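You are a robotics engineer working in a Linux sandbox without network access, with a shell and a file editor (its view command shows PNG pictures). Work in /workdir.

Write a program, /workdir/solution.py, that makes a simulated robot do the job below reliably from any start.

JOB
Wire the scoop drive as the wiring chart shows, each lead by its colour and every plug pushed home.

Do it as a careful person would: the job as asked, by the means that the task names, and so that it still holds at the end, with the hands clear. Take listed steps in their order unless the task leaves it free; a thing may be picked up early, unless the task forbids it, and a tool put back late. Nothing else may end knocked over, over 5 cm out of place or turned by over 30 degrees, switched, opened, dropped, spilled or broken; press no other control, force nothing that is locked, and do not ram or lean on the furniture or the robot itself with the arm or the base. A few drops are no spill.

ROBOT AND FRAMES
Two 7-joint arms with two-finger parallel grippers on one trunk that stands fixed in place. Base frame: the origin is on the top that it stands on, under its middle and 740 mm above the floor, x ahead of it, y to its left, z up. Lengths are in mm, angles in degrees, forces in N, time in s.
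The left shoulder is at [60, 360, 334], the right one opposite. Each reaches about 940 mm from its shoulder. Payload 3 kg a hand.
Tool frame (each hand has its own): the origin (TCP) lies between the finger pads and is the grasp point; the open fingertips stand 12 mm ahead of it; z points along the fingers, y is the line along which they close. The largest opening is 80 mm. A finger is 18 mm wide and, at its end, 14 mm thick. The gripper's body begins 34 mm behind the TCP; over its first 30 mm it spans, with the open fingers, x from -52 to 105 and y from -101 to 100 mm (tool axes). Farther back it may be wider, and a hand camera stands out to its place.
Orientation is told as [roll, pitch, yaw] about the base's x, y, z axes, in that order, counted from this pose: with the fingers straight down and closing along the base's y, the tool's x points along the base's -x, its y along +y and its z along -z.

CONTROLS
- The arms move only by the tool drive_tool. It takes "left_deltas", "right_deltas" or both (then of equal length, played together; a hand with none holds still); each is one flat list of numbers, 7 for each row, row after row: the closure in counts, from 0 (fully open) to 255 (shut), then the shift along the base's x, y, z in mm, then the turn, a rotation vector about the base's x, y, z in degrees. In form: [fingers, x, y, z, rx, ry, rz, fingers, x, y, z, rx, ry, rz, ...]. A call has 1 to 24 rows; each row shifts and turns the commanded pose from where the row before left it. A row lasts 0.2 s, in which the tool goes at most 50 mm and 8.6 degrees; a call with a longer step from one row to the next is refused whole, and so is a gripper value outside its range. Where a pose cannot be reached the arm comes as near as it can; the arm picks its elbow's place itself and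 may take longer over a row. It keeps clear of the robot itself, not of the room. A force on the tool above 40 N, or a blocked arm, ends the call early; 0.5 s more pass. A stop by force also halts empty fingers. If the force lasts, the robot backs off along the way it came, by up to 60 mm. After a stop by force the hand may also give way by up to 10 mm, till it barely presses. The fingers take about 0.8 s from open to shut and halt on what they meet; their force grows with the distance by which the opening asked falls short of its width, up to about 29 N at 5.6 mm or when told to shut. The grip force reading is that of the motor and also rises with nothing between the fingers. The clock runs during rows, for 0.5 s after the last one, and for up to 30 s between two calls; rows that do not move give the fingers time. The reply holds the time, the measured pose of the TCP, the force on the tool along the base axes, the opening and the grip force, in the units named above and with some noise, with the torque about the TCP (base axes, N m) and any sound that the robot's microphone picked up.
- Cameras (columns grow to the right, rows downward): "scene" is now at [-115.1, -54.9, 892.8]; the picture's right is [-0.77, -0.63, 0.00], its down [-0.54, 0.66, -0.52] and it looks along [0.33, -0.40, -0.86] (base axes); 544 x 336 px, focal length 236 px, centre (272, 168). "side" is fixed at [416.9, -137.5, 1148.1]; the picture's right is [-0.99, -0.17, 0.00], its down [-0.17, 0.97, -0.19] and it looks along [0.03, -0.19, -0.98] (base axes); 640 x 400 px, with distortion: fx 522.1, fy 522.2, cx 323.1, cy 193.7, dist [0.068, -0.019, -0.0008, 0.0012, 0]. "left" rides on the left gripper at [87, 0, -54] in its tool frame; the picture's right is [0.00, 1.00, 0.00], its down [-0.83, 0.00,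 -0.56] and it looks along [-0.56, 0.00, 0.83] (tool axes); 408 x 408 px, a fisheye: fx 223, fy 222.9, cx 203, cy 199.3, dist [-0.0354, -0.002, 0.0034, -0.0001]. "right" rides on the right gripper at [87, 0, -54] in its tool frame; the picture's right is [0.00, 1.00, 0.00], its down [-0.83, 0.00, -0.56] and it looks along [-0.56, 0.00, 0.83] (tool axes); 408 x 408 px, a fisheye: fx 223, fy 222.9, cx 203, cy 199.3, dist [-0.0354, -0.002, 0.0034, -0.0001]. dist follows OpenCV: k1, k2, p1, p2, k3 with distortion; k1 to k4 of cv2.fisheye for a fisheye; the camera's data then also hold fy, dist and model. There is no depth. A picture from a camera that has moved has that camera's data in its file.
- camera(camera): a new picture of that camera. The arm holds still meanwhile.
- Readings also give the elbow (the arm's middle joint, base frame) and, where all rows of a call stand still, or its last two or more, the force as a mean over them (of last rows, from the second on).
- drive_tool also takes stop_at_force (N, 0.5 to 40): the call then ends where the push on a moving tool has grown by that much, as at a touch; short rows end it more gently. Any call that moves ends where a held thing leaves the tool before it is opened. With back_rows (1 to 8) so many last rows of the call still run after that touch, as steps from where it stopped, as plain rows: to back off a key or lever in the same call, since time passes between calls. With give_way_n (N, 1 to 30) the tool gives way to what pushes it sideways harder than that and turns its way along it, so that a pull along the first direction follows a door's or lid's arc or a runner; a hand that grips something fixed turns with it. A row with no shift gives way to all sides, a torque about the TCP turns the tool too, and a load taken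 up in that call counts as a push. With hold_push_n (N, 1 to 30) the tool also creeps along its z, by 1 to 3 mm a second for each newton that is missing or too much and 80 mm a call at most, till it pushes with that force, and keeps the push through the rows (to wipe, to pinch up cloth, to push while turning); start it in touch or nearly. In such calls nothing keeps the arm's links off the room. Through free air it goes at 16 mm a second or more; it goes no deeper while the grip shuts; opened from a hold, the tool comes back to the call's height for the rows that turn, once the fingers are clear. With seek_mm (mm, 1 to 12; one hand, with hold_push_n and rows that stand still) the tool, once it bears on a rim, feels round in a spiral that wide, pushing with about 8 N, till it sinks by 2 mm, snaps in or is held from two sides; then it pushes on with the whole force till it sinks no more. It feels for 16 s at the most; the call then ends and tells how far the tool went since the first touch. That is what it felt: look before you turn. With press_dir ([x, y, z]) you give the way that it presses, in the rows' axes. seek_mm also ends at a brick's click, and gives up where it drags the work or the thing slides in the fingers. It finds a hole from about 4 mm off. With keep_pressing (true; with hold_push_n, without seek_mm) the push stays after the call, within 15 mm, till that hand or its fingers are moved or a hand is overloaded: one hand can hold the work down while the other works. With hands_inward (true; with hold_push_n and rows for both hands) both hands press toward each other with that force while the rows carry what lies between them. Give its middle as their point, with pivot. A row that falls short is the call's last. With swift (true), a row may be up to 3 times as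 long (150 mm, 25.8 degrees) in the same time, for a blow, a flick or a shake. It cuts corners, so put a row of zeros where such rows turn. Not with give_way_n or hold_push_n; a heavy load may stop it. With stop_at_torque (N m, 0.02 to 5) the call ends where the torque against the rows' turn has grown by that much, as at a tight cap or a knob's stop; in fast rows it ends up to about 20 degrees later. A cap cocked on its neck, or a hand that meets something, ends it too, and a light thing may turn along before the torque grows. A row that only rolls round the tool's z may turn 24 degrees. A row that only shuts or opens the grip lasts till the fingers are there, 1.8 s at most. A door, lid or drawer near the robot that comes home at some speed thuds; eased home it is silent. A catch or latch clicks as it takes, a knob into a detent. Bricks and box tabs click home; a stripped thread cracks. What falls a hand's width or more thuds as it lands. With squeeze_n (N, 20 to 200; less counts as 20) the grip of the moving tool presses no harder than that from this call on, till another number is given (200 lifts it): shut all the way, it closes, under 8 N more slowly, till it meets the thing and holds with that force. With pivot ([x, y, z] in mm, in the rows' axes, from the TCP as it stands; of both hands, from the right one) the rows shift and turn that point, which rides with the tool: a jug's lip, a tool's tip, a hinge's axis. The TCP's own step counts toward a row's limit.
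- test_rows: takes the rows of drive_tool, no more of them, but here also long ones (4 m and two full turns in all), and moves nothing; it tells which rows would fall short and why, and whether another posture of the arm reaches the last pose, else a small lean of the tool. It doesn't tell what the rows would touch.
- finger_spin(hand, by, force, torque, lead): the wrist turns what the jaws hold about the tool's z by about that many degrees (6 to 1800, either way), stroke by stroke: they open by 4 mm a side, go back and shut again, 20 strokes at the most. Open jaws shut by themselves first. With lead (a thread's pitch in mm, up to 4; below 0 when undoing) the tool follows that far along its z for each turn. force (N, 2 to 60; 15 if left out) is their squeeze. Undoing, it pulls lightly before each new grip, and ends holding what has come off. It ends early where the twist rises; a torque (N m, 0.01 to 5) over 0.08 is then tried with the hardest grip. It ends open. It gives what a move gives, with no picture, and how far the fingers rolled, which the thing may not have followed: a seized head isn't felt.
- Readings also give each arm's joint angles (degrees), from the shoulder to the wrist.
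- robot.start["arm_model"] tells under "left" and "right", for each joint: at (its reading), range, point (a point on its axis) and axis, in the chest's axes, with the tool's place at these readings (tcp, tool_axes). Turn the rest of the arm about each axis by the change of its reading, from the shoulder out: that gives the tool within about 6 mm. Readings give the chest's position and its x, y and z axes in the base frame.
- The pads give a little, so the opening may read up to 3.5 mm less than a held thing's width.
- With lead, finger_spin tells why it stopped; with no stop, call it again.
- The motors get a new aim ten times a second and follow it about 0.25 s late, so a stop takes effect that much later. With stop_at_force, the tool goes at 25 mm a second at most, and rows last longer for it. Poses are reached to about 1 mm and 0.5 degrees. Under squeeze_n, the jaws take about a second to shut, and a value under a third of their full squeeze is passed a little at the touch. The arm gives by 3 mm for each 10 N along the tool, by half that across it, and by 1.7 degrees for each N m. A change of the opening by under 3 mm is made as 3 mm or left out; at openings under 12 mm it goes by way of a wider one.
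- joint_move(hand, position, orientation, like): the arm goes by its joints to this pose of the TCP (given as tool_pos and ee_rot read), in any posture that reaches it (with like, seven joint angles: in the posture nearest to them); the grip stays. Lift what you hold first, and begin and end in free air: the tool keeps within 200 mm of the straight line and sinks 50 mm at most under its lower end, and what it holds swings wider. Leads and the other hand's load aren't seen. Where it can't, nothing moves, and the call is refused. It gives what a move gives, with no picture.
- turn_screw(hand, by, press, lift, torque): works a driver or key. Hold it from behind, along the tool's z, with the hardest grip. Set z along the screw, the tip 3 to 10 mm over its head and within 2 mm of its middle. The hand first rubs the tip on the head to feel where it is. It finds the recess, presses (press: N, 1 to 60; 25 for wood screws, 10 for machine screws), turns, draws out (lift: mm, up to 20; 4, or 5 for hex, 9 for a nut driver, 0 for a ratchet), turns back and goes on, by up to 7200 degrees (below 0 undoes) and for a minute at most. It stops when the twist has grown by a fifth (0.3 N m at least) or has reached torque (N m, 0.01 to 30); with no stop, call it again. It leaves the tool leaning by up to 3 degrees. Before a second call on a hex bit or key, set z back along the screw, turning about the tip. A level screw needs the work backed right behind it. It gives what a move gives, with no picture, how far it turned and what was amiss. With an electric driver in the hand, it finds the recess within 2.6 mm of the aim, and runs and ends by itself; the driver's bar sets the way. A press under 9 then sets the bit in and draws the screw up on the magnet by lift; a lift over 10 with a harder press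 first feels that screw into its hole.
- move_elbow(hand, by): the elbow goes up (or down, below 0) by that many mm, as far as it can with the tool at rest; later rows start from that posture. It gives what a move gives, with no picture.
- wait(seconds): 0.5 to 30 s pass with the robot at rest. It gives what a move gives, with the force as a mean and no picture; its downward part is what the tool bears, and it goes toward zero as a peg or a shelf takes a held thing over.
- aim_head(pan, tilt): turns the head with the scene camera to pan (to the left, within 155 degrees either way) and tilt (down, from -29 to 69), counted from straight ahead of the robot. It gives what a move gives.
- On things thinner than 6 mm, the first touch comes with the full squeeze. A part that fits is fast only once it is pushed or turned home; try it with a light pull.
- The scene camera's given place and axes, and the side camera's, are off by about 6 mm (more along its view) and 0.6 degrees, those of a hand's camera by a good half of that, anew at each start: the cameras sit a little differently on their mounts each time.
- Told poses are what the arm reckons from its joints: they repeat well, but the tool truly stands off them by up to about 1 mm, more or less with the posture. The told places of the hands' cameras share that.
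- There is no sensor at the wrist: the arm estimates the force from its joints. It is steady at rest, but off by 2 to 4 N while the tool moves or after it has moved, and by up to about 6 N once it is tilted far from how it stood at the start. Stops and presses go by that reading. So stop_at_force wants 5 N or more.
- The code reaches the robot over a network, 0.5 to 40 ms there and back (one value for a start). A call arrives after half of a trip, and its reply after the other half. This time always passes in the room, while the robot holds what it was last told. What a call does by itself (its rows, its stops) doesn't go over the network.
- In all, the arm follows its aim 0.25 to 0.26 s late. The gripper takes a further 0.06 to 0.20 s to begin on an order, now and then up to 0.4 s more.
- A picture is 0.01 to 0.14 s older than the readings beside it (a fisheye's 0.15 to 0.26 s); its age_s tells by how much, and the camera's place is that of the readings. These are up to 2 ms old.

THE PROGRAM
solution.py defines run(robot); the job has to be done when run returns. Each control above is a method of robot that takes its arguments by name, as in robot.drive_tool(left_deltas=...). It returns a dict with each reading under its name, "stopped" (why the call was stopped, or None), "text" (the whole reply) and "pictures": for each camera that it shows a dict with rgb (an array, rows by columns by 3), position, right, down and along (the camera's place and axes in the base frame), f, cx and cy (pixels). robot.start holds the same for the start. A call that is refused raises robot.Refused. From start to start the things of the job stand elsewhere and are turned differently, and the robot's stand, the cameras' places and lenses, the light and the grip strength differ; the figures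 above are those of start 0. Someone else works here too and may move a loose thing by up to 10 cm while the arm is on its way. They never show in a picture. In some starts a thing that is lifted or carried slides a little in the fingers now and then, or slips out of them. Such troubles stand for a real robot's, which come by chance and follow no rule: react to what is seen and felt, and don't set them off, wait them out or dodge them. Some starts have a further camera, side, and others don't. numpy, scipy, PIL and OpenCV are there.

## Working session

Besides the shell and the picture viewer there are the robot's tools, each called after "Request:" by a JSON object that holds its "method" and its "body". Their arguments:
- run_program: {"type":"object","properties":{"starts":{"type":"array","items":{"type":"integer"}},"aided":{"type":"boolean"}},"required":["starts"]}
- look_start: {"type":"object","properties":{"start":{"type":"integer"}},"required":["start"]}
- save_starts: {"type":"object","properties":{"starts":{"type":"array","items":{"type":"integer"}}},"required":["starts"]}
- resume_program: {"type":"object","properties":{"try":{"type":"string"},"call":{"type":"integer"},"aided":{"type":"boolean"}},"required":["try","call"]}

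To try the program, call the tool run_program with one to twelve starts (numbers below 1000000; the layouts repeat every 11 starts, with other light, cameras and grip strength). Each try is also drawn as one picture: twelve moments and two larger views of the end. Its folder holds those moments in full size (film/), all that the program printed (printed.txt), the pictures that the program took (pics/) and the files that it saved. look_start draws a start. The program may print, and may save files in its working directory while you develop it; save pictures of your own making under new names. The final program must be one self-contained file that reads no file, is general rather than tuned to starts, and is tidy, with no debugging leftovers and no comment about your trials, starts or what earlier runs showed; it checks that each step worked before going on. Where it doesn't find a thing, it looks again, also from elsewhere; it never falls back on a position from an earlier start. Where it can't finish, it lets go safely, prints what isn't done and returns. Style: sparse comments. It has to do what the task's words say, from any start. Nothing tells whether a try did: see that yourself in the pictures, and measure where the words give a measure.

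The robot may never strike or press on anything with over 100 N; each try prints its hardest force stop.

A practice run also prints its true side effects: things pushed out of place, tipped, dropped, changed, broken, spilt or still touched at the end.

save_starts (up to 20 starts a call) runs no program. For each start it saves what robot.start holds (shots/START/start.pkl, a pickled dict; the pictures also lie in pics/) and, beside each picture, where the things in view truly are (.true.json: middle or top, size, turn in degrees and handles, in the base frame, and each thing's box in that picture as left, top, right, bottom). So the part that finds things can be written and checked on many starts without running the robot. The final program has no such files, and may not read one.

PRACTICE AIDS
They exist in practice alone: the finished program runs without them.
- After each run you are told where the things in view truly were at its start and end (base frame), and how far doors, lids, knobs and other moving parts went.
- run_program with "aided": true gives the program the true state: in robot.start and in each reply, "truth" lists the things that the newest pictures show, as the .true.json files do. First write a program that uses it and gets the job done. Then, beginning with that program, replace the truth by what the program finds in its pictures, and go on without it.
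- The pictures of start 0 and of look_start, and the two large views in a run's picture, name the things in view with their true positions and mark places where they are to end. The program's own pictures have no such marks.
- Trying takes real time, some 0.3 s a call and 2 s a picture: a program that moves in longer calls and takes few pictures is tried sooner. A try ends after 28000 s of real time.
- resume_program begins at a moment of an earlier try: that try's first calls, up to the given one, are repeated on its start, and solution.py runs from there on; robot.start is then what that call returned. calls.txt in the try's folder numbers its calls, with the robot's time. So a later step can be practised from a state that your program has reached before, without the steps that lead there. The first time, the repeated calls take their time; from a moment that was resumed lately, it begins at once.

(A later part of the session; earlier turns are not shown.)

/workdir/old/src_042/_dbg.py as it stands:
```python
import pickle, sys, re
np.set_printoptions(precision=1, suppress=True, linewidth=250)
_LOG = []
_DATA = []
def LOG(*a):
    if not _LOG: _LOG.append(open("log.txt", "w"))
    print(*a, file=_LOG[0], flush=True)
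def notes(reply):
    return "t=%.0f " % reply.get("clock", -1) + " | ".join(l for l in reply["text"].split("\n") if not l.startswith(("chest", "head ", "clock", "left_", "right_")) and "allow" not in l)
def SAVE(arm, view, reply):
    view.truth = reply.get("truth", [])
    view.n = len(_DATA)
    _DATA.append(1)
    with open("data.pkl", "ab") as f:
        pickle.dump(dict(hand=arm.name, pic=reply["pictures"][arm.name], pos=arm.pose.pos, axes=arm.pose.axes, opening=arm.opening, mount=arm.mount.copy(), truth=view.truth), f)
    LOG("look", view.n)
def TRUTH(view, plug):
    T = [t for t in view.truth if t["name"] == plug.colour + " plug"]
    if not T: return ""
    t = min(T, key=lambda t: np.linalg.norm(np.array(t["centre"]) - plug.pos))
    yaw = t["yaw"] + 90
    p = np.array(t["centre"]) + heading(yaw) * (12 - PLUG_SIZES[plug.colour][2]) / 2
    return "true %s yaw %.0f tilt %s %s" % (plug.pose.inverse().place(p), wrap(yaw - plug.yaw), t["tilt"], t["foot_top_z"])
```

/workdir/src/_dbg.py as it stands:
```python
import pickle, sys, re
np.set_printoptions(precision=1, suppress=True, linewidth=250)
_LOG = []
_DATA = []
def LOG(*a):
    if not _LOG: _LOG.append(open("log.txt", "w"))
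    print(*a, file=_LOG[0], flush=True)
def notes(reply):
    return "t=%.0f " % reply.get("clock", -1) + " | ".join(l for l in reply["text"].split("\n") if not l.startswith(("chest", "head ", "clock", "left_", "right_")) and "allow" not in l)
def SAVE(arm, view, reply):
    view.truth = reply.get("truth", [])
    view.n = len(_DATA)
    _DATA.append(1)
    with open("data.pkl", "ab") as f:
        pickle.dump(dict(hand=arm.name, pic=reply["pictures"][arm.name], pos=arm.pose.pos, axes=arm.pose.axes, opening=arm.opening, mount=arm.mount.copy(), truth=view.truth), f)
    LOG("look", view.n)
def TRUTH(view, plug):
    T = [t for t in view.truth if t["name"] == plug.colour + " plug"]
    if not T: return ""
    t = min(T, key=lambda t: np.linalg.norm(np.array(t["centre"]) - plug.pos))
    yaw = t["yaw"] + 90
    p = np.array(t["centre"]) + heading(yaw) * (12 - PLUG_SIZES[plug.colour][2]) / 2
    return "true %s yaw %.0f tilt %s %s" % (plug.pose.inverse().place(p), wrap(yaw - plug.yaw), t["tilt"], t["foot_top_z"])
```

View /workdir/v/pp.png

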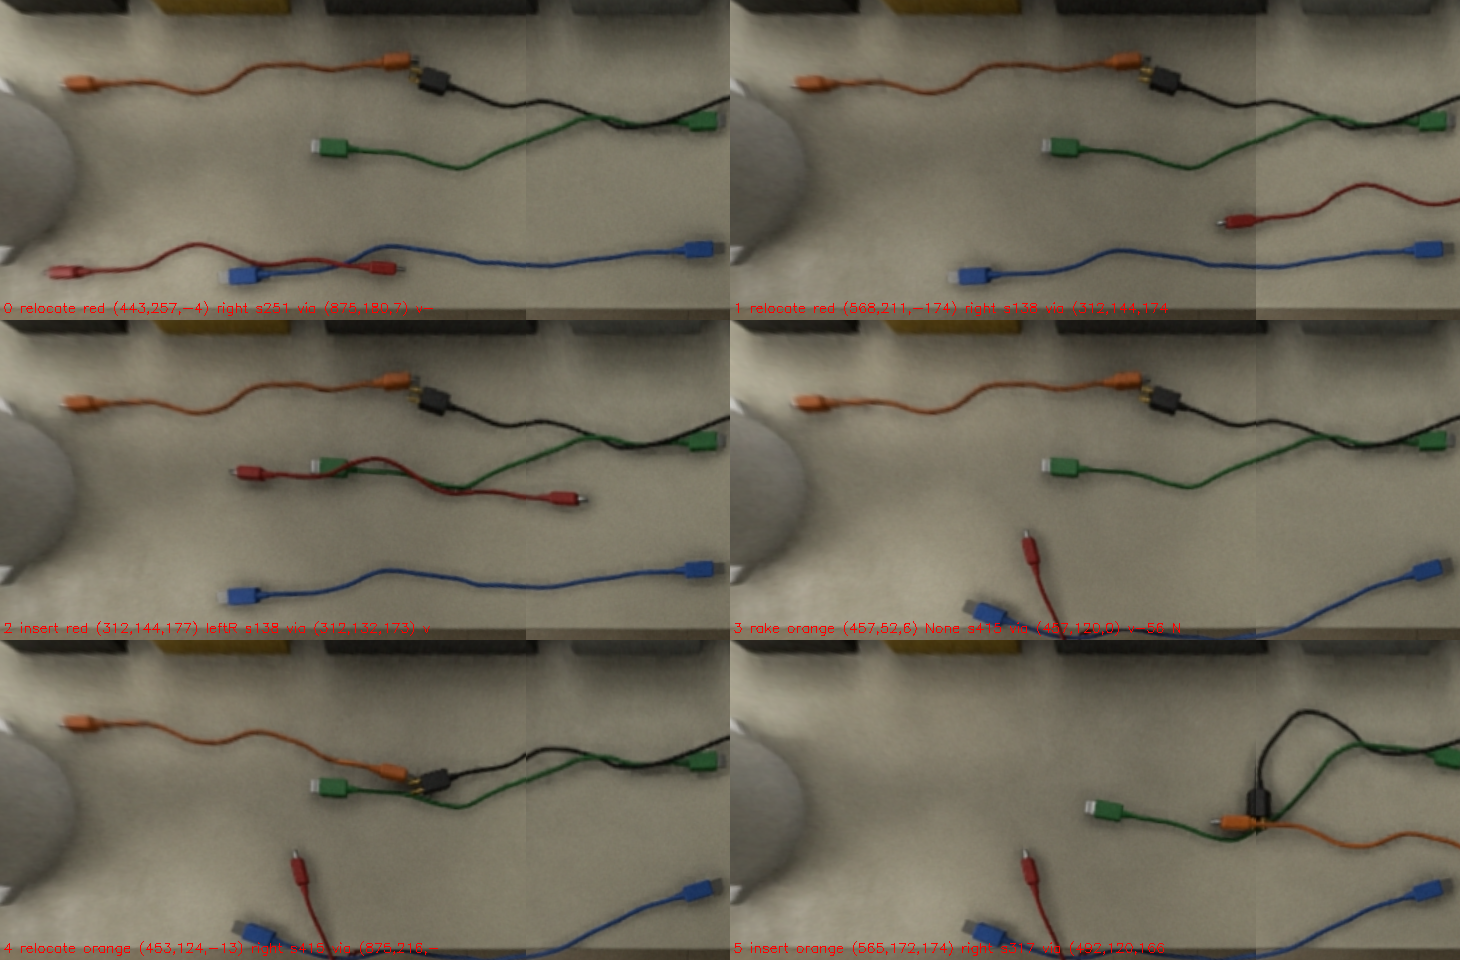

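```bash
cd /workdir; head -90 runs/043_start156/log.txt | cut -c1-260
```

```text
left 8 {} [449.7 149.7 480.3] [-0.2, -0.1, 0.1] 79.9 [-0.4, -2.0, -0.2] [ 29. -21.  -1. 119.  -0.  82.  29.] None t=2 
right 15 {} [ 779.2 -329.5  240.3] [5.1, 10.1, 90.9] 79.9 [0.8, 1.7, 0.2] [ -2.  40.  10.  72. -17.  74. -79.] None t=6 
look 0
right 8 {} [ 550.5 -330.3  240.1] [0.0, 9.8, 90.2] 79.9 [-0.7, -0.1, 0.0] [ -6.  -2.  12. 135. -13.  48. -76.] None t=8 
look 1
right 6 {} [ 379.9 -330.2  240.6] [20.1, 9.4, 93.3] 79.9 [2.3, 0.9, 0.9] [ -2. -20.  12. 152.  -4.  69. -82.] None t=10 
look 2
right 7 {} [ 381.6 -278.1   99.4] [22.1, -23.2, 80.8] 79.9 [0.7, -2.2, 0.8] [   1.    3.    4.  156.   38.   46. -113.] None t=17 
look 3
right 1 {} [ 381.1 -277.7  110.3] [22.0, -23.2, 80.8] 79.9 [0.8, -2.3, 1.0] [   1.    1.    3.  156.   37.   48. -112.] None t=18 
right 5 {} [ 461.5 -277.9  100.5] [0.2, -24.9, 90.4] 79.9 [1.3, -0.8, 0.5] [   2.    7.    6.  151.   54.   30. -132.] None t=20 
look 4
right 1 {} [ 461.8 -277.2  109.6] [0.2, -24.9, 90.3] 79.9 [0.3, -1.2, 0.9] [   2.    5.    6.  152.   53.   31. -130.] None t=20 
right 6 {} [ 621.8 -274.8  100.4] [-0.1, -25.3, 90.0] 79.9 [1.8, -3.1, -0.3] [   1.   25.    3.  122.   41.   38. -120.] None t=22 
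look 5
right 1 {} [ 621.2 -274.7  109.7] [-0.1, -25.3, 90.0] 79.9 [-0.9, -1.9, 0.7] [   2.   24.    3.  122.   41.   39. -119.] None t=23 
right 6 {} [ 781.4 -270.6  100. ] [-0.3, -25.0, 90.1] 79.9 [-0.5, -3.4, -0.2] [   2.   48.    1.   82.   31.   53. -107.] None t=24 
look 6
right 1 {} [ 780.9 -270.6  109.3] [-0.3, -25.0, 90.1] 79.9 [0.8, 0.3, 0.2] [   2.   47.    1.   82.   31.   53. -107.] None t=25 
right 10 {} [ 502.1 -325.6  270.4] [-0.1, -37.8, 90.2] 79.9 [1.2, -2.0, -1.7] [ -10.   -9.    2.  141.   43.   63. -124.] None t=28 
look 7
right 6 {} [ 603.1 -374.6   70.3] [0.2, 9.9, 89.7] 79.9 [0.5, -0.1, 0.9] [  9.  26.  -9. 128. -13.  28. -77.] None t=30 
right 6 {} [ 603.  -374.4   70.4] [0.1, 9.9, 89.6] 79.9 [1.2, 0.7, 0.1] [  9.  26.  -9. 128. -13.  28. -77.] None t=32 
look 8
right 6 {} [ 603.  -374.4   70.4] [0.1, 9.9, 89.6] 22.9 [1.2, 0.6, 0.0] [  9.  26.  -9. 128. -13.  28. -77.] None t=34 
look 9
STUDY Row(y=np.float64(-199.32662220068732), yaw=np.float64(89.81302443543669), depth=0.0) {'red': [0, 1], 'orange': [2, 3], 'green': [5, 8], 'blue': [6, 9], 'black': [4, 7]} [[137.9 250.9 317.2 414.8 465.2 515.3 565.4 662.7 728.6 840.5]
 [ 32.9  32.9  32.9  32.9  32.9  32.9  32.9  32.9  32.9  32.9]] [-5.4 -0.8  6.7 -0.   0.   0.3]
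DEPTH 298.5
right 1 {} [ 602.3 -374.3  109.5] [0.0, 9.9, 89.7] 22.9 [0.4, 0.8, 1.2] [  9.  20.  -9. 128. -13.  32. -78.] None t=41 
right 7 {} [ 739.9 -370.4  240.4] [5.1, 10.2, 91.0] 0.0 [0.0, -0.5, 1.8] [  6.  31.  -6.  87.  -8.  67. -86.] None t=43 
look 10
right 9 {} [ 429.  -368.8  239.3] [10.0, 9.7, 91.4] 0.0 [-0.1, -0.5, 1.5] [  7. -18.  -5. 151. -13.  58. -80.] None t=45 
look 11
   red [('rel', 443.0, -52), ('rel', 443.0, -60), ('rel', 443.0, -60), ('rel', 443.0, -99), ('rel', 443.0, -102), ('rak', 443.0, -66)]
   orange [('rak', 455.0, -56)]
   black [('rak', 495.0, -127), ('rak', 849.0, -60)]
   green [('ins', 395.0, -18), ('rel', 395.0, -25), ('rel', 395.0, -24), ('rel', 395.0, -45), ('rel', 395.0, -65), ('rak', 395.0, -37), ('ins', 762.0, -16), ('rel', 762.0, -3), ('rel', 762.0, -5), ('rel', 762.0, -11), ('rel', 762.0, -77), ('rel', 762.0, -79), 
   blue [('rel', 306.0, -53), ('rak', 306.0, -30), ('ins', 759.0, 24), ('rel', 759.0, -67), ('rel', 759.0, -72), ('rel', 759.0, -75), ('rel', 759.0, -96), ('rel', 759.0, -98), ('rak', 759.0, 6)]
MOVE relocate red (443,257,-4) right s251 via (875,180,7) v-52 None
right 16 {} [ 440.1 -455.3  111. ] [-0.1, -12.0, -3.3] 31.1 [-0.3, -1.4, -1.3] [  1.   2. -10. 164.  26.   3. -31.] None t=56 
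look 12
CLOSE [-3.  -0.7  0. ] 0 0.69 lit 6.5 
right 2 {} [ 437.3 -457.    40.3] [-0.1, -12.1, -3.3] 21.1 [-1.8, -0.4, 0.8] [-41.  24.  38. 152.  74. -14. -79.] None t=58 
right 1 {'stop_at_force': 12} [ 436.1 -457.3   17.8] [0.2, -11.6, -3.4] 21.1 [0.8, 0.2, 1.3] [-47.  32.  42. 152.  66. -20. -75.] None t=59 
right 5 {} [ 436.  -457.3   17.8] [0.2, -11.6, -3.8] 11.8 [1.1, 0.0, 0.7] [-47.  32.  42. 152.  66. -21. -75.] None t=61 
free
right 4 {} [ 435.6 -457.2   47.8] [0.1, -11.7, -3.9] 11.8 [-1.0, -0.1, -0.2] [-28.  19.  25. 152.  78.  -8. -79.] None t=62 
right 22 {} [ 871.3 -381.4   33.9] [0.1, -12.0, 7.7] 11.8 [-0.2, 1.6, -1.3] [  7.  69. -15.  58.  22.  44. -19.] None t=68 
right 1 {'stop_at_force': 10} [ 872.4 -381.5   20. ] [0.2, -12.0, 7.7] 11.8 [0.4, -1.4, 0.6] [  7.  71. -15.  55.  22.  44. -19.] None t=69 
right 3 {} [ 872.4 -381.3   20.1] [0.2, -12.0, 7.2] 21.1 [-0.6, -1.2, -1.0] [  7.  71. -15.  55.  22.  44. -19.] None t=70 
right 2 {} [ 871.8 -380.9  109.6] [0.2, -12.0, 7.2] 21.1 [-0.4, 0.3, -0.8] [  8.  60. -16.  62.  21.  48. -18.] None t=71 
right 15 {} [ 739.7 -370.9  239.9] [4.8, 9.8, 90.9] 0.0 [-0.6, 0.8, -0.3] [ 10.  31. -10.  88.  -5.  66. -88.] None t=74 
look 13
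right 9 {} [ 429.5 -369.   239.7] [10.1, 9.8, 92.1] 0.0 [1.1, -0.4, 2.0] [ 14. -18. -12. 151. -16.  58. -78.] None t=77 
look 14
   red [('rel', 568.0, -18), ('rel', 568.0, -33), ('rel', 568.0, -26), ('rel', 568.0, -48), ('rel', 568.0, -51), ('rak', 568.0, -37), ('rel', 879.0, -40), ('rel', 879.0, -48), ('rel', 879.0, -69), ('rak', 879.0, -53)]
   orange [('rak', 457.0, -61)]
   black [('rak', 495.0, -127), ('rak', 848.0, -66)]
   green [('ins', 396.0, -18), ('rel', 396.0, -25), ('rel', 396.0, -25), ('rel', 396.0, -47), ('rel', 396.0, -68), ('rak', 396.0, -37), ('ins', 761.0, -18), ('rel', 761.0, -3), ('rel', 761.0, -5), ('rel', 761.0, -11), ('rel', 761.0, -64), ('rel', 761.0, -66), 
   blue [('rel', 305.0, -39), ('rak', 305.0, -29), ('ins', 758.0, 24), ('rel', 758.0, -68), ('rel', 758.0, -73), ('rel', 758.0, -76), ('rel', 758.0, -97), ('rel', 758.0, -99), ('rak', 758.0, 6)]
MOVE relocate red (568,211,-174) right s138 via (312,144,174) v-18 None
right 17 {} [ 572.3 -409.6  110.8] [0.3, -12.3, -174.7] 31.1 [0.3, 0.1, 0.6] [  10.   21.  -15.  125.    4.   46. -193.] None t=90 
look 15
CLOSE [-0.7  1.7  0. ] 0 0.71 lit 0.4 
right 2 {} [ 571.2 -408.3   37.9] [0.1, -11.8, -173.6] 21.1 [0.9, -0.8, -0.3] [  10.   30.  -14.  125.    8.   38. -196.] None t=92 
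right 1 {'stop_at_force': 12} [ 571.1 -407.5   15.5] [0.0, -11.8, -174.1] 21.1 [-1.2, -1.1, 0.5] [   9.   34.  -13.  124.    9.   36. -196.] None t=93 
right 5 {} [ 570.7 -407.9   15.4] [0.0, -11.8, -174.1] 11.8 [-0.6, -0.4, 0.8] [   9.   34.  -13.  124.    9.   36. -196.] None t=95 
free
right 4 {} [ 571.5 -408.6   45.3] [-0.2, -12.1, -174.1] 11.8 [2.8, 1.1, 1.1] [   9.   30.  -14.  124.    8.   39. -196.] None t=96 
right 15 {} [ 315.  -342.    32.1] [0.2, -11.8, 174.3] 11.8 [0.7, 1.6, -0.4] [  17.    8.   -9.  171.   18.   13. -184.] None t=100 
right 1 {'stop_at_force': 10} [ 314.8 -343.    16.7] [0.0, -11.9, 174.3] 11.8 [0.4, -1.0, -0.1] [  16.   13.   -6.  170.   27.   10. -191.] None t=101 
right 3 {} [ 314.6 -343.1   16.6] [0.0, -11.9, 174.3] 21.1 [0.6, -1.2, 0.4] [  16.   13.   -6.  170.   27.   10. -191.] None t=102 
right 3 {} [ 314.5 -342.8  109.8] [0.0, -12.0, 174.3] 21.1 [0.3, -0.9, 1.0] [  32.  -17.  -36.  174.  -17.   34. -161.] None t=103 
right 15 {} [ 739.9 -370.7  240.3] [4.9, 9.7, 90.9] 0.0 [0.6, -0.8, 1.6] [ 29.  36. -35.  88.  11.  67. -97.] None t=107 
look 16
jump right [ 739.8 -370.6  240.3] [  0.  31.   1.  88. -11.  67. -84.] None t=109 
right 9 {} [ 429.9 -369.   240. ] [10.0, 9.7, 91.7] 0.0 [-1.7, -0.1, 1.5] [  0. -18.   2. 151. -10.  58. -82.] None t=111 
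look 17
   red [('ins', 312.0, 43), ('rel', 312.0, -58), ('rel', 312.0, -66), ('rel', 312.0, -83), ('rel', 312.0, -97), ('rak', 312.0, 5), ('rel', 624.0, 1), ('rel', 624.0, -1), ('rel', 624.0, -7), ('rel', 624.0, -31), ('rel', 624.0, -33), ('rak', 624.0, -18)]
   orange [('rak', 456.0, -72)]
   black [('rak', 493.0, -127), ('rak', 848.0, -60)]
   green [('ins', 761.0, -42), ('rel', 761.0, -41), ('rel', 761.0, -43), ('rel', 761.0, -49), ('rel', 761.0, -104), ('rel', 761.0, -106), ('rak', 761.0, -46)]
   blue [('rel', 305.0, -31), ('rak', 305.0, -22), ('ins', 759.0, 24), ('rel', 759.0, -59), ('rel', 759.0, -67), ('rel', 759.0, -67), ('rel', 759.0, -88), ('rel', 759.0, -90), ('rak', 759.0, 6)]
MOVE insert red (312,144,177) leftR s138 via (312,132,173) v43 -> (363,141,5)
right 13 {} [ 449.7 -450.   330.1] [0.2, 0.1, -0.4] 0.0 [1.0, -0.8, -1.3] [-16. -26.   3. 145.   2.  61. -14.] None t=123 
jump right [ 209.9 -730.4  380.1] [-69. -28.   1. 140.   1.  68.  -0.] None t=125 
jump right [-170.4 -687.7  400.3] [-121.  -28.   -3.  137.   -2.   72.    1.] None t=128 
left 15 {} [ 299.  -308.6  240.4] [0.1, 10.3, -90.2] 79.9 [-0.7, 0.1, 0.4] [ 43.  50.  46.  68. -35.  85.  -4.] None t=132 
refused
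```

```bash
cd /workdir; sed -n 86,140p runs/043_start156/log.txt | cut -c1-300
```

```text
right 13 {} [ 449.7 -450.   330.1] [0.2, 0.1, -0.4] 0.0 [1.0, -0.8, -1.3] [-16. -26.   3. 145.   2.  61. -14.] None t=123 
jump right [ 209.9 -730.4  380.1] [-69. -28.   1. 140.   1.  68.  -0.] None t=125 
jump right [-170.4 -687.7  400.3] [-121.  -28.   -3.  137.   -2.   72.    1.] None t=128 
left 15 {} [ 299.  -308.6  240.4] [0.1, 10.3, -90.2] 79.9 [-0.7, 0.1, 0.4] [ 43.  50.  46.  68. -35.  85.  -4.] None t=132 
refused
elbow left [ 299.5 -308.5  240.7] [ 43.  50.  46.  68. -35.  85.  -3.] None t=133 left hand out of reach, approached as far as the arm can: row 1
left 4 {} [ 329.1 -319.4   70.2] [-0.2, 10.1, -90.1] 79.9 [1.6, -0.2, 0.6] [ 47.  65.  38.  63. -39.  73.  -5.] None t=134 
left 6 {} [ 329.4 -318.9   69.4] [-0.2, 10.0, -90.1] 79.9 [1.6, -0.5, 1.0] [ 47.  65.  38.  64. -39.  73.  -5.] None t=136 
look 18
left 6 {} [ 329.4 -318.9   69.3] [-0.2, 10.0, -90.1] 23.3 [1.5, -0.5, 1.0] [ 47.  65.  38.  64. -39.  73.  -5.] None t=138 
look 19
left 1 {} [ 329.8 -319.   109.7] [-0.1, 9.9, -90.1] 23.3 [-0.5, -0.7, 0.5] [ 45.  62.  40.  64. -40.  76.  -5.] None t=140 
left 13 {} [ 314.7 -343.2  110.5] [-0.1, 8.1, -3.1] 31.4 [-0.3, 1.3, 0.3] [ 48.  59.  33.  68. -23.  63.  75.] None t=143 
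jump left [ 315.3 -343.2  111.1] [68. 53.  1. 69.  8. 61. 62.] None t=145 
look 20
CLOSE [0.1 1.2 0. ] -2 0.74 lit 3.3 
left 2 {} [ 314.4 -342.    40.6] [-0.1, 8.0, -5.1] 21.5 [0.7, -0.3, 0.4] [68. 60.  2. 67.  7. 56. 59.] None t=146 
left 1 {'stop_at_force': 12} [ 314.7 -342.4   16.2] [0.0, 8.1, -5.6] 21.5 [0.3, -1.2, 1.3] [68. 64.  2. 65.  7. 56. 59.] None t=148 
left 5 {} [ 314.7 -342.4   16.2] [0.0, 8.1, -5.6] 12.2 [0.3, -1.1, 1.2] [68. 64.  2. 65.  7. 56. 59.] None t=149 
left 7 {'hold_push_n': 21.0, 'press_dir': [-0.0, -0.0, -1.0]} [ 315.5 -344.3   15.6] [-0.2, 8.3, -6.0] 12.2 [-2.3, 5.5, 21.4] [67. 64.  2. 63.  7. 56. 58.] None t=151 
level 2.0
free
left 4 {} [ 315.  -341.6   34. ] [0.2, 8.1, -5.9] 12.2 [-0.2, -1.7, -1.3] [67. 62.  2. 66.  6. 57. 59.] None t=153 
left 3 {} [ 313.6 -331.5   75.2] [0.1, 8.0, -6.4] 12.2 [-0.4, -1.5, 0.1] [67. 55.  2. 72.  6. 57. 58.] None t=154 
test [ 137.7 -240.2   40.2] left hand would fall short: row 1, 2, 3 (row 1: the arm would meet the robot's body; short by 9.0 mm and 4.0 degrees; no clear posture reaches the last pose from here; it does with the tool turned by 
test [ 137.7 -238.2   40.3] left hand would fall short: row 3, 4, 5 (row 3: the arm would meet the robot's body; short by 53.0 mm and 0.0 degrees; no clear posture reaches the last pose from here; it does with the tool turned by
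test [ 137.8 -231.2   40.6] left hand would fall short: row 3, 4, 5 (row 3: the arm would meet the other arm; short by 26.0 mm and 0.0 degrees; no clear posture reaches the last pose from here; it does with the tool turned by [-
test [ 139.5 -230.    41.2] left hand would fall short: row 4, 5, 6 (row 4: the arm would meet the robot's body; short by 5.0 mm and 0.0 degrees; no clear posture reaches the last pose from here; it does with the tool turned by 
test [ 140.9 -228.8   41.4] every row is in reach
left 21 {} [ 140.2 -228.3   61.6] [-20.4, 7.5, -93.2] 12.2 [1.6, 0.7, 2.1] [ 54.  40.  26. 107.   2.  49. -17.] None t=159 
left 3 {} [ 141.3 -228.7   41.3] [-20.0, 7.3, -92.7] 12.2 [0.5, 0.1, 2.2] [ 55.  43.  25. 106.   1.  47. -16.] None t=160 
ANGLES [20, 0]
left 1 {} [ 140.8 -226.7   41.6] [-20.5, 7.6, -93.3] 12.2 [0.8, -0.6, 1.6] [ 55.  43.  25. 106.   1.  47. -17.] None t=160 
left 10 {'hold_push_n': 26.0, 'press_dir': [0.003263333430316741, 0.9999946753132851, 0.0], 'seek_mm': 4} [ 142.9 -221.9   45.3] [-19.4, 4.3, -93.3] 12.2 [-0.5, -1.2, 0.4] [ 53.  41.  26. 110.   1.  42. -18.] stopped in row 10 (left hand): it sank and bears again, or is held from two sides; the comm
PUSH 26.0 4 8.5 t=169 the left tool went since the first touch: [-0.2, 2.5, 1.1] | stopped in row 10 (left hand): it sank and 
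left 1 {} [ 143.4 -227.9   44.6] [-19.3, 4.3, -93.4] 12.2 [-0.2, 1.0, 2.1] [ 54.  41.  26. 109.   0.  43. -18.] None t=170 
left 1 {} [ 142.4 -227.2   45.8] [-19.3, 4.3, -93.4] 12.2 [0.3, 0.4, 1.1] [ 54.  41.  26. 109.   1.  43. -18.] None t=171 
left 1 {} [ 140.4 -226.2   42. ] [-20.2, 7.5, -92.9] 12.2 [0.2, 0.2, 1.7] [ 55.  42.  25. 107.   1.  47. -16.] None t=172 
left 10 {'hold_push_n': 26.0, 'press_dir': [0.003263333430316741, 0.9999946753132851, 0.0], 'seek_mm': 8} [ 144.2 -221.6   45.6] [-22.7, 2.8, -91.5] 12.2 [-1.1, -1.9, 1.1] [ 50.  41.  28. 111.   4.  41. -20.] stopped in row 10 (left hand): it sank and bears again, or is held from two sides; the comm
PUSH 26.0 8 8.6 t=187 the left tool went since the first touch: [1.2, 2.1, 1.5] | stopped in row 10 (left hand): it sank and b
left 1 {} [ 144.2 -227.2   45.6] [-22.6, 2.7, -91.5] 12.2 [-0.2, 1.9, 0.4] [ 50.  42.  28. 110.   4.  42. -20.] None t=188 
left 1 {} [ 144.  -227.2   45.6] [-22.6, 2.7, -91.5] 12.2 [-0.2, 2.0, 0.4] [ 50.  42.  28. 110.   4.  42. -20.] None t=188 
SETBACK the plug did not click home [ 144.  -227.2   45.6] 12.2 [ 50.  42.  28. 110.   4.  42. -20.]
left 3 {} [ 144.4 -237.3   45.6] [-22.6, 2.7, -91.5] 12.2 [0.7, 1.8, 1.4] [ 51.  43.  28. 108.   3.  42. -20.] None t=190 left hand out of reach, approached as far as the arm can: row 3 (row 3: the arm would meet the robot's body; short by 4.0 mm and 0.0 degrees)
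left 2 {} [ 144.3 -237.9  109.9] [-22.6, 2.7, -91.5] 12.2 [-0.2, -0.4, 0.0] [ 49.  36.  30. 109.   5.  48. -19.] None t=190 
test [ 314.2 -342.8   75. ] left hand would fall short: row 2, 3, 4 (row 2: the arm would meet the robot's body; short by 14.0 mm and 6.0 degrees; another posture of the arm reaches the last pose)
left 23 {} [ 313.3 -343.9   32.2] [-0.2, 8.0, -3.1] 12.2 [-0.4, 0.0, 1.2] [67. 62.  3. 66.  6. 56. 62.] None t=196 
left 1 {'stop_at_force': 10} [ 314.6 -342.3   16.4] [0.0, 8.0, -2.8] 12.2 [-0.4, 0.2, 1.1] [67. 63.  3. 65.  6. 55. 62.] None t=197 
left 3 {} [ 314.6 -342.4   16.7] [0.0, 8.1, -2.6] 21.5 [-0.1, -0.1, 1.0] [67. 63.  3. 65.  6. 55. 62.] None t=198 
left 3 {} [ 314.9 -342.2  109.9] [-0.1, 8.0, -2.6] 21.1 [-0.7, -0.3, 0.1] [66. 53.  3. 69.  6. 61. 63.] None t=199 
left 21 {} [449.6 149.1 479.9] [0.2, 0.1, 0.0] 21.1 [-1.3, -0.6, 0.8] [  2. -23.  22. 119.   8.  83.  21.] None t=205 
jump left [449.2 149.4 480.3] [ 28. -21.   0. 119.   0.  82.  28.] None t=206 
jump right [ 210.6 -730.1  380. ] [-70. -28.   2. 140.   1.  69.  -0.] None t=208 
jump right [ 449.6 -450.8  329.9] [-38. -28.  23. 145.  12.  62. -23.] None t=211 
right 15 {} [ 739.8 -369.   240.6] [4.9, 9.7, 91.0] 0.0 [0.6, -0.2, 0.7] [-22.  35.  31.  87. -28.  71. -75.] None t=215 
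```

```bash
cd /workdir; cat src/d_arm.py
```

```text
# ---------------------------------------------------------------- arms

SHOULDERS = {"left": np.array([60.0, 360.0, 0.0]), "right": np.array([60.0, -360.0, 0.0])}
# The wrist turns this far either way from a yaw that leads the arm's own bearing.
YAW_LEAD, YAW_RANGE = {"left": -45.0, "right": 45.0}, 164.0
MOST_SWING = {"left": 10.0, "right": 20.0}


def sounds(reply):
    return re.findall(r"\w+", " ".join(re.findall(r"heard:(.*)", reply.get("text", ""))))


class Arm:
    def __init__(self, robot, name):
        self.robot, self.name = robot, name
        self.mount = np.zeros(6)
        self.closure = 0.0
        self.heard = set()
        self.read(robot.start)

    def read(self, reply):
        self.pose = Pose(np.array(reply[f"{self.name}_tool_pos"], float),
                         turn("xyz", reply[f"{self.name}_ee_rot"]) @ TOOL_DOWN)
        self.opening = reply[f"{self.name}_opening"]
        self.joints = np.array(reply[f"{self.name}_joint angles"], float)
        self.reply = reply
        self.heard.update(sounds(reply))
        return reply

    def yaw(self, pose):
        return wrap(bearing(pose.axes[:, 1]) - 90.0, bearing(pose.pos - SHOULDERS[self.name]) + YAW_LEAD[self.name])

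    def rows(self, poses, step, swing):
        """Rows through the poses; the hand turns by way of the middle of its range."""
        rows, last = [], self.pose
        for goal in poses:
            start, yaws = last, (self.yaw(last), self.yaw(goal))
            first, final = (turn("z", -yaw) @ pose.axes for yaw, pose in zip(yaws, (start, goal)))
            tilt = Rotation.from_matrix(final @ first.T).as_rotvec(degrees=True)
            angle = abs(yaws[1] - yaws[0]) + np.linalg.norm(tilt)
            count = int(np.ceil(max(np.linalg.norm(goal.pos - start.pos) / step, angle / swing, 1)))
            for share in np.arange(1, count + 1) / count:
                axes = Rotation.from_rotvec(share * tilt, degrees=True).as_matrix() @ first
                now = Pose(start.pos + share * (goal.pos - start.pos),
                           turn("z", yaws[0] + share * (yaws[1] - yaws[0])) @ axes)
                spin = Rotation.from_matrix(now.axes @ last.axes.T).as_rotvec(degrees=True)
                rows.append([self.closure, *(now.pos - last.pos), *spin])
                last = now
        return rows

    def deltas(self, rows):
        return {f"{self.name}_deltas": [float(v) for row in rows for v in row]}

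    def drive(self, rows, **options):
        reply = self.read(self.robot.drive_tool(**self.deltas(rows), **options))
        LOG(self.name, len(rows), options, self.pose.pos, reply[f"{self.name}_ee_rot"], self.opening, reply[f"{self.name}_force"], self.joints.round(), reply["stopped"], notes(reply))
        return reply

    def still(self, count):
        return [[self.closure, 0, 0, 0, 0, 0, 0]] * count

    def move(self, *poses, step=45.0, rest=0, opening=None, **options):
        """Go through the poses; tells whether the hand has arrived at the last one."""
        if opening is not None:
            self.closure = 255.0 * (1 - opening / 80.0)
        rows = self.rows(poses, step, 8.4) + self.still(rest)
        for first in range(0, len(rows), 24):
            if self.drive(rows[first:first + 24], **options)["stopped"]:
                return False
        return not poses or self.is_at(poses[-1], 4.0)

    def is_at(self, pose, tolerance):
        angle = np.degrees(Rotation.from_matrix(pose.axes @ self.pose.axes.T).magnitude())
        return np.linalg.norm(pose.pos - self.pose.pos) < tolerance and angle < tolerance

    def reaches(self, *poses):
        try:
            text = self.robot.test_rows(**self.deltas(self.rows(poses, 300.0, 45.0)))["text"]
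        except self.robot.Refused:
            return False
        LOG("test", poses[-1].pos, text[:200])
        return "every row is in reach" in text

    def jump(self, pose):
        """Go by the joints, into the plain posture with the elbow straight above the arm's line."""
        azimuth = bearing(pose.pos - SHOULDERS[self.name])
        side = np.sign(YAW_LEAD[self.name])
        like = [side * azimuth, 0.0, 0.0, 115.0, 0.0, 65.0, side * (azimuth - self.yaw(pose))]
        angles = Rotation.from_matrix(pose.axes @ TOOL_DOWN).as_euler("xyz", degrees=True)
        try:
            self.read(self.robot.joint_move(hand=self.name, position=pose.pos.tolist(),
                                            orientation=angles.tolist(), like=[float(q) for q in like]))
        except self.robot.Refused:
            LOG("refused")
            return False
        LOG("jump", self.name, self.pose.pos, self.joints.round(), self.reply["stopped"], notes(self.reply))
        return self.is_at(pose, 6.0)

    @property
    def is_swung(self):
        return abs(self.joints[2]) > MOST_SWING[self.name]

    def straighten(self):
        """Undo the elbow's drift: swung out, it costs reach, and the left one comes down on the chart."""
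        if self.is_swung or abs(self.joints[4]) > 45.0:
            self.jump(self.pose)
        if self.is_swung:
            with suppress(self.robot.Refused):
                self.read(self.robot.move_elbow(hand=self.name, by=80.0))
            LOG("elbow", self.name, self.pose.pos, self.joints.round(), self.reply["stopped"], notes(self.reply))

    def look(self):
        reply = self.robot.camera(camera=self.name)
        view = View(reply["pictures"][self.name], self.pose.pos, self.pose.axes, self.opening, self.mount)
        SAVE(self, view, reply)
        return view
```

```bash
cd /workdir; grep -n "^   red\|^MOVE" runs/043_start156/log.txt | cut -c1-200 | head -40; grep -n "PLUG_SIZES =" -A3 src/*.py; for r in runs/*; do if [ -f $r/log.txt ] && grep -q "Row(y=.*-\(199\|200\|198\|201\)" $r/log.txt; then echo == $r; grep -A12 "^ANGLES" $r/log.txt | grep "^ANGLES\|^PUSH\|seek_mm" | cut -c1-230 | sed "s/'press_dir': \[[^]]*\]//"; fi; done
```

```text
35:   red [('rel', 443.0, -52), ('rel', 443.0, -60), ('rel', 443.0, -60), ('rel', 443.0, -99), ('rel', 443.0, -102), ('rak', 443.0, -66)]
40:MOVE relocate red (443,257,-4) right s251 via (875,180,7) v-52 None
57:   red [('rel', 568.0, -18), ('rel', 568.0, -33), ('rel', 568.0, -26), ('rel', 568.0, -48), ('rel', 568.0, -51), ('rak', 568.0, -37), ('rel', 879.0, -40), ('rel', 879.0, -48), ('rel', 879.0, -69), 
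62:MOVE relocate red (568,211,-174) right s138 via (312,144,174) v-18 None
80:   red [('ins', 312.0, 43), ('rel', 312.0, -58), ('rel', 312.0, -66), ('rel', 312.0, -83), ('rel', 312.0, -97), ('rak', 312.0, 5), ('rel', 624.0, 1), ('rel', 624.0, -1), ('rel', 624.0, -7), ('rel',
85:MOVE insert red (312,144,177) leftR s138 via (312,132,173) v43 -> (363,141,5)
145:   red [('rel', 361.0, -142), ('rel', 361.0, -254), ('rel', 361.0, -150), ('rel', 361.0, -173), ('rel', 361.0, -271), ('rak', 361.0, -152)]
150:MOVE rake orange (457,52,6) None s415 via (457,120,0) v-56 None
162:   red [('rel', 360.0, -142), ('rel', 360.0, -254), ('rel', 360.0, -150), ('rel', 360.0, -172), ('rel', 360.0, -272), ('rak', 360.0, -152)]
167:MOVE relocate orange (453,124,-13) right s415 via (875,216,-12) v-15 None
185:   red [('rel', 360.0, -135), ('rel', 360.0, -143), ('rel', 360.0, -166), ('rel', 360.0, -270), ('rak', 360.0, -131)]
190:MOVE insert orange (565,172,174) right s317 via (492,120,166) v19 -> (542,151,2)
224:   red [('rel', 361.0, -136), ('rel', 361.0, -265), ('rel', 361.0, -144), ('rel', 361.0, -167), ('rel', 361.0, -275), ('rak', 361.0, -140)]
229:MOVE insert orange (506,231,-26) right s415 via (506,231,-26) v30 None
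256:   red [('rel', 360.0, -135), ('rel', 360.0, -143), ('rel', 360.0, -166), ('rel', 360.0, -277), ('rak', 360.0, -142)]
260:MOVE relocate black (537,158,-145) rightR s465 via (504,144,191) v-14 None
277:   red [('rel', 361.0, -138), ('rel', 361.0, -265), ('rel', 361.0, -146), ('rel', 361.0, -168), ('rel', 361.0, -273), ('rak', 361.0, -149)]
281:MOVE insert black (505,146,-168) right s465 via (371,180,192) v-0 -> (715,105,20)
308:   red [('rel', 358.0, -127), ('rel', 358.0, -135), ('rel', 358.0, -158), ('rel', 358.0, -262), ('rak', 358.0, -156)]
312:MOVE rake black (727,82,35) None s663 via (726,120,0) v-11 None
323:   red [('rel', 361.0, -127), ('rel', 361.0, -257), ('rel', 361.0, -135), ('rel', 361.0, -158), ('rel', 361.0, -260), ('rak', 361.0, -156)]
327:MOVE insert black (738,118,17) right s663 via (738,118,17) v39 None
353:   red [('rel', 360.0, -127), ('rel', 360.0, -257), ('rel', 360.0, -135), ('rel', 360.0, -157), ('rel', 360.0, -270), ('rak', 360.0, -147)]
356:MOVE insert green (690,114,18) right s729 via (690,114,18) v26 -> (445,159,172)
382:   red [('rel', 361.0, -127), ('rel', 361.0, -265), ('rel', 361.0, -135), ('rel', 361.0, -158), ('rel', 361.0, -268), ('rak', 361.0, -130)]
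385:MOVE insert green (422,162,-173) right s515 via (422,162,187) v29 None
412:   red [('rel', 361.0, -127), ('rel', 361.0, -257), ('rel', 361.0, -135), ('rel', 361.0, -158), ('rel', 361.0, -270), ('rak', 361.0, -130)]
414:MOVE insert blue (757,240,17) right s840 via (756,120,21) v21 -> (486,229,179)
440:   red []
442:MOVE relocate blue (807,245,60) rightC s565 via (879,72,60) v-215 None
459:   red []
461:MOVE relocate blue (745,251,-99) rightR s565 via (491,192,172) v3 None
489:   red []
491:MOVE insert blue (600,149,14) right s840 via (600,149,16) v33 -> (478,197,172)
505:   red []
507:MOVE insert blue (601,148,15) right s840 via (601,148,16) v2 -> (478,197,172)
521:   red []
523:MOVE rake blue (601,149,18) None s840 via (601,120,0) v-11 None
534:   red []
536:MOVE insert blue (604,151,8) right s840 via (604,151,16) v-40 -> (478,198,172)
src/c_plug.py:6:PLUG_SIZES = {"red": (13, 13, 10), "orange": (13, 13, 10), "green": (17, 11, 9),
src/c_plug.py-7-              "blue": (16, 14, 13), "black": (19, 12, 12)}
src/c_plug.py-8-BODY_HALF = 13.0
src/c_plug.py-9-# Weights of red, green and blue in the contrast of a plug with what is round it.
== runs/024_start2
== runs/025_start2
ANGLES [20, 0]
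left 10 {'hold_push_n': 26.0, , 'seek_mm': 4} [ 146.3 -222.1   47.9] [-21.3, 2.8, -91.1] 12.0 [1.6, -2.0, -1.5] [ 27.  56.  52. 110. -32.  46.   3.] stopped in row 10 (l
PUSH 26.0 4 6.4 t=170 the left tool went since the first touch: [0.8, 2.9, 1.7] | stopped in row 10 (left hand): it sank and b
PUSH 30.0 None 4.6 t=178 
== runs/029_start101
ANGLES [20, 0]
left 10 {'hold_push_n': 26.0, , 'seek_mm': 4} [ 144.5 -221.6   48. ] [-20.7, 2.6, -91.2] 12.2 [0.0, -1.1, 0.5] [ 29.  54.  50. 111. -30.  45.   2.] stopped in row 10 (l
PUSH 26.0 4 7.5 t=159 the left tool went since the first touch: [3.2, 4.8, 4.5] | stopped in row 10 (left hand): it sank and b
left 10 {'hold_push_n': 26.0, , 'seek_mm': 8} [ 144.1 -221.9   47.4] [-19.7, 4.1, -91.1] 12.2 [-1.2, -2.8, 0.5] [ 31.  53.  49. 110. -29.  46.   2.] stopped in row 10 (
PUSH 26.0 8 7.5 t=172 the left tool went since the first touch: [3.2, 4.5, 3.8] | stopped in row 10 (left hand): it sank and b
ANGLES [20, 0]
left 10 {'hold_push_n': 26.0, , 'seek_mm': 4} [ 143.  -217.3   44.9] [-19.5, 4.8, -92.1] 12.2 [-0.2, -2.1, -0.5] [ 30.  54.  50. 110. -31.  47.   3.] stopped in row 10 
PUSH 26.0 4 2.7 t=269 the left tool went since the first touch: [0.1, 7.2, 0.9] | heard: snap | stopped in row 10 (left hand):
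== runs/034_start112
ANGLES [20, 0]
left 10 {'hold_push_n': 26.0, , 'seek_mm': 4} [ 145.7 -222.3   46.6] [-20.8, 3.9, -90.6] 12.2 [-1.6, 0.5, 0.0] [ 26.  58.  54. 109. -35.  48.   6.] stopped in row 10 (le
PUSH 26.0 4 7.5 t=169 the left tool went since the first touch: [0.7, 2.4, 1.4] | stopped in row 10 (left hand): it sank and b
left 10 {'hold_push_n': 26.0, , 'seek_mm': 8} [ 145.1 -222.2   44.9] [-20.8, 7.0, -91.6] 12.2 [1.2, -1.0, 1.3] [ 29.  58.  53. 106. -33.  52.   5.] stopped in row 10 (le
PUSH 26.0 8 6.8 t=178 the left tool went since the first touch: [0.2, 2.4, -0.5] | stopped in row 10 (left hand): it sank and 
ANGLES [20, 0]
left 10 {'hold_push_n': 26.0, , 'seek_mm': 4} [ 145.6 -222.5   48.7] [-21.2, 2.4, -92.1] 12.2 [0.1, -2.3, 1.0] [ 26.  57.  54. 110. -35.  47.   4.] stopped in row 10 (le
PUSH 26.0 4 7.9 t=292 the left tool went since the first touch: [0.7, 1.2, 2.9] | stopped in row 10 (left hand): it sank and b
left 10 {'hold_push_n': 26.0, , 'seek_mm': 8} [ 146.2 -222.4   48.4] [-20.9, 3.6, -90.6] 12.2 [-0.9, -3.1, -0.1] [ 27.  56.  53. 109. -33.  47.   5.] stopped in row 10 (
PUSH 26.0 8 7.7 t=304 the left tool went since the first touch: [1.2, 1.2, 1.9] | stopped in row 10 (left hand): it sank and b
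ANGLES [20, 0]
left 10 {'hold_push_n': 26.0, , 'seek_mm': 4} [ 145.2 -219.7   45.8] [-20.6, 3.2, -90.8] 12.2 [-0.2, -1.4, -0.7] [ 29.  54.  50. 110. -30.  45.   3.] stopped in row 10 (
PUSH 26.0 4 5.0 t=886 the left tool went since the first touch: [0.6, 4.7, 1.4] | stopped in row 10 (left hand): it sank and b
PUSH 30.0 None 1.3 t=893 heard: snap
== runs/040_start123
ANGLES [20, 0]
left 10 {'hold_push_n': 26.0, , 'seek_mm': 4} [ 144.3 -220.6   45.5] [-20.9, 4.4, -91.4] 12.1 [-1.2, -1.2, 1.0] [ 53.  41.  26. 111.   3.  42. -19.] stopped in row 10 (l
PUSH 26.0 4 5.2 t=171 the left tool went since the first touch: [0.8, 2.4, 0.9] | stopped in row 10 (left hand): it sank and b
PUSH 30.0 None -0.3 t=179 heard: snap
== runs/040_start134
ANGLES [20, 0]
left 10 {'hold_push_n': 26.0, , 'seek_mm': 4} [ 142.8 -218.4   42.6] [-19.3, 4.1, -92.0] 12.2 [-0.1, -2.1, -0.6] [ 54.  40.  25. 112.   2.  41. -18.] stopped in row 10 (
PUSH 26.0 4 4.3 t=162 the left tool went since the first touch: [0.2, 7.6, 1.5] | heard: snap | stopped in row 10 (left hand):
== runs/041_start145
ANGLES [20, 0]
left 10 {'hold_push_n': 26.0, , 'seek_mm': 4} [ 143.2 -217.7   43.4] [-19.9, 4.0, -91.7] 12.4 [0.0, -0.1, -1.1] [ 53.  40.  26. 112.   2.  41. -18.] stopped in row 10 (le
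PUSH 26.0 4 3.3 t=162 the left tool went since the first touch: [0.4, 7.7, 2.0] | heard: snap | stopped in row 10 (left hand):
PUSH 24.0 None 2.8 t=166 
== runs/043_start156
ANGLES [20, 0]
left 10 {'hold_push_n': 26.0, , 'seek_mm': 4} [ 142.9 -221.9   45.3] [-19.4, 4.3, -93.3] 12.2 [-0.5, -1.2, 0.4] [ 53.  41.  26. 110.   1.  42. -18.] stopped in row 10 (le
PUSH 26.0 4 8.5 t=169 the left tool went since the first touch: [-0.2, 2.5, 1.1] | stopped in row 10 (left hand): it sank and 
left 10 {'hold_push_n': 26.0, , 'seek_mm': 8} [ 144.2 -221.6   45.6] [-22.7, 2.8, -91.5] 12.2 [-1.1, -1.9, 1.1] [ 50.  41.  28. 111.   4.  41. -20.] stopped in row 10 (le
PUSH 26.0 8 8.6 t=187 the left tool went since the first touch: [1.2, 2.1, 1.5] | stopped in row 10 (left hand): it sank and b
```

View /workdir/runs/043_start156/film.png

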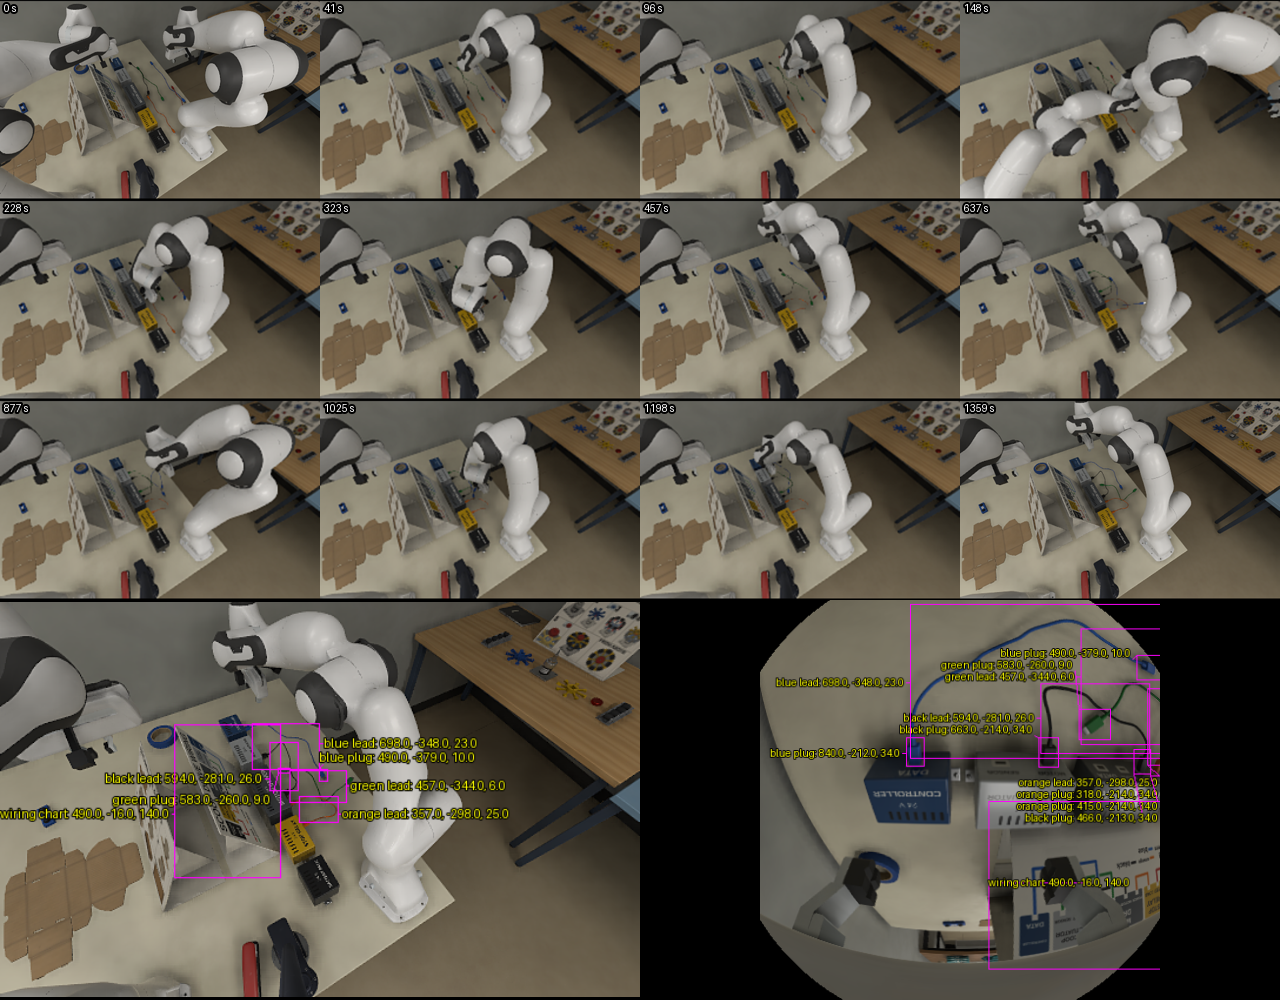

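```bash
cd /workdir; cat rs.py; echo ------; cat x9.py; echo -----; cat build.sh; for r in 043_start156 034_start112 029_start101 025_start2; do echo $r; grep -n "seek" runs/$r/calls.txt | head -3 | cut -c1-200; done; sed -n 60,72p runs/043_start156/calls.txt | cut -c1-200
```

```text
# rs.py run filled...  -> x9.py for resuming
import sys,re
t=' '.join(open(sys.argv[1]+'/log.txt').read().split('\n'))
s=t[t.rindex('STUDY'):]
y,yaw=re.search(r'Row\(y=np.float64\((-[\d.]+)\), yaw=np.float64\(([\d.]+)',s).groups()
a,b,c=[list(map(float,x.split())) for x in re.findall(r'\[([-\d. ]+)\]',s[s.index('}'):])[:3]]
open('x9.py','w').write(open('x8.py').read()+'ROW=(%s,%s);XS=%s;Z=%s;MOUNT=%s;FILLED=%s\n'%(y,yaw,a,b[0],c,list(map(int,sys.argv[2:]))))
------
def study(self):
    self.right.move(self.right.pose.at_height(240))
    self.row = row = Row(*ROW, 298.0)
    self.right.mount[:] = MOUNT
    places = row.point(np.array(XS), 0.0, Z)
    for colour, terminals in dict(red=(0,1),orange=(2,3),black=(4,7),green=(5,8),blue=(6,9)).items():
        west, east = (Socket(colour, places[k], places[k] - BEND_GAP * row.inward, filled=k in FILLED) for k in terminals)
        west.twin, east.twin = east, west
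        self.sockets += [west, east]
    return True
Job.study = study
ROW=(-199.30926540615096,90.09543528988344);XS=[141.6, 252.4, 318.1, 415.2, 465.3, 515.4, 565.3, 662.4, 728.5, 840.8];Z=33.9;MOUNT=[-0.6, -0.9, 0.8, -0.1, -0.1, 0.0];FILLED=[]
-----
#!/bin/bash
# usage: build.sh [extra]  -> solution.py with debug hooks
cd /workdir
cat src/[a-z]_*.py src/_dbg.py $1 > solution.py
python -m py_compile solution.py
043_start156
034_start112
029_start101
025_start2
60 111.1 s camera
61 123.0 s drive_tool
62 125.2 s joint_move
63 127.6 s joint_move
64 132.1 s drive_tool
65 132.9 s move_elbow
66 134.2 s drive_tool
67 136.0 s drive_tool
68 136.0 s camera
69 138.3 s drive_tool
70 138.3 s camera
71 140.1 s drive_tool
72 143.2 s drive_tool
```

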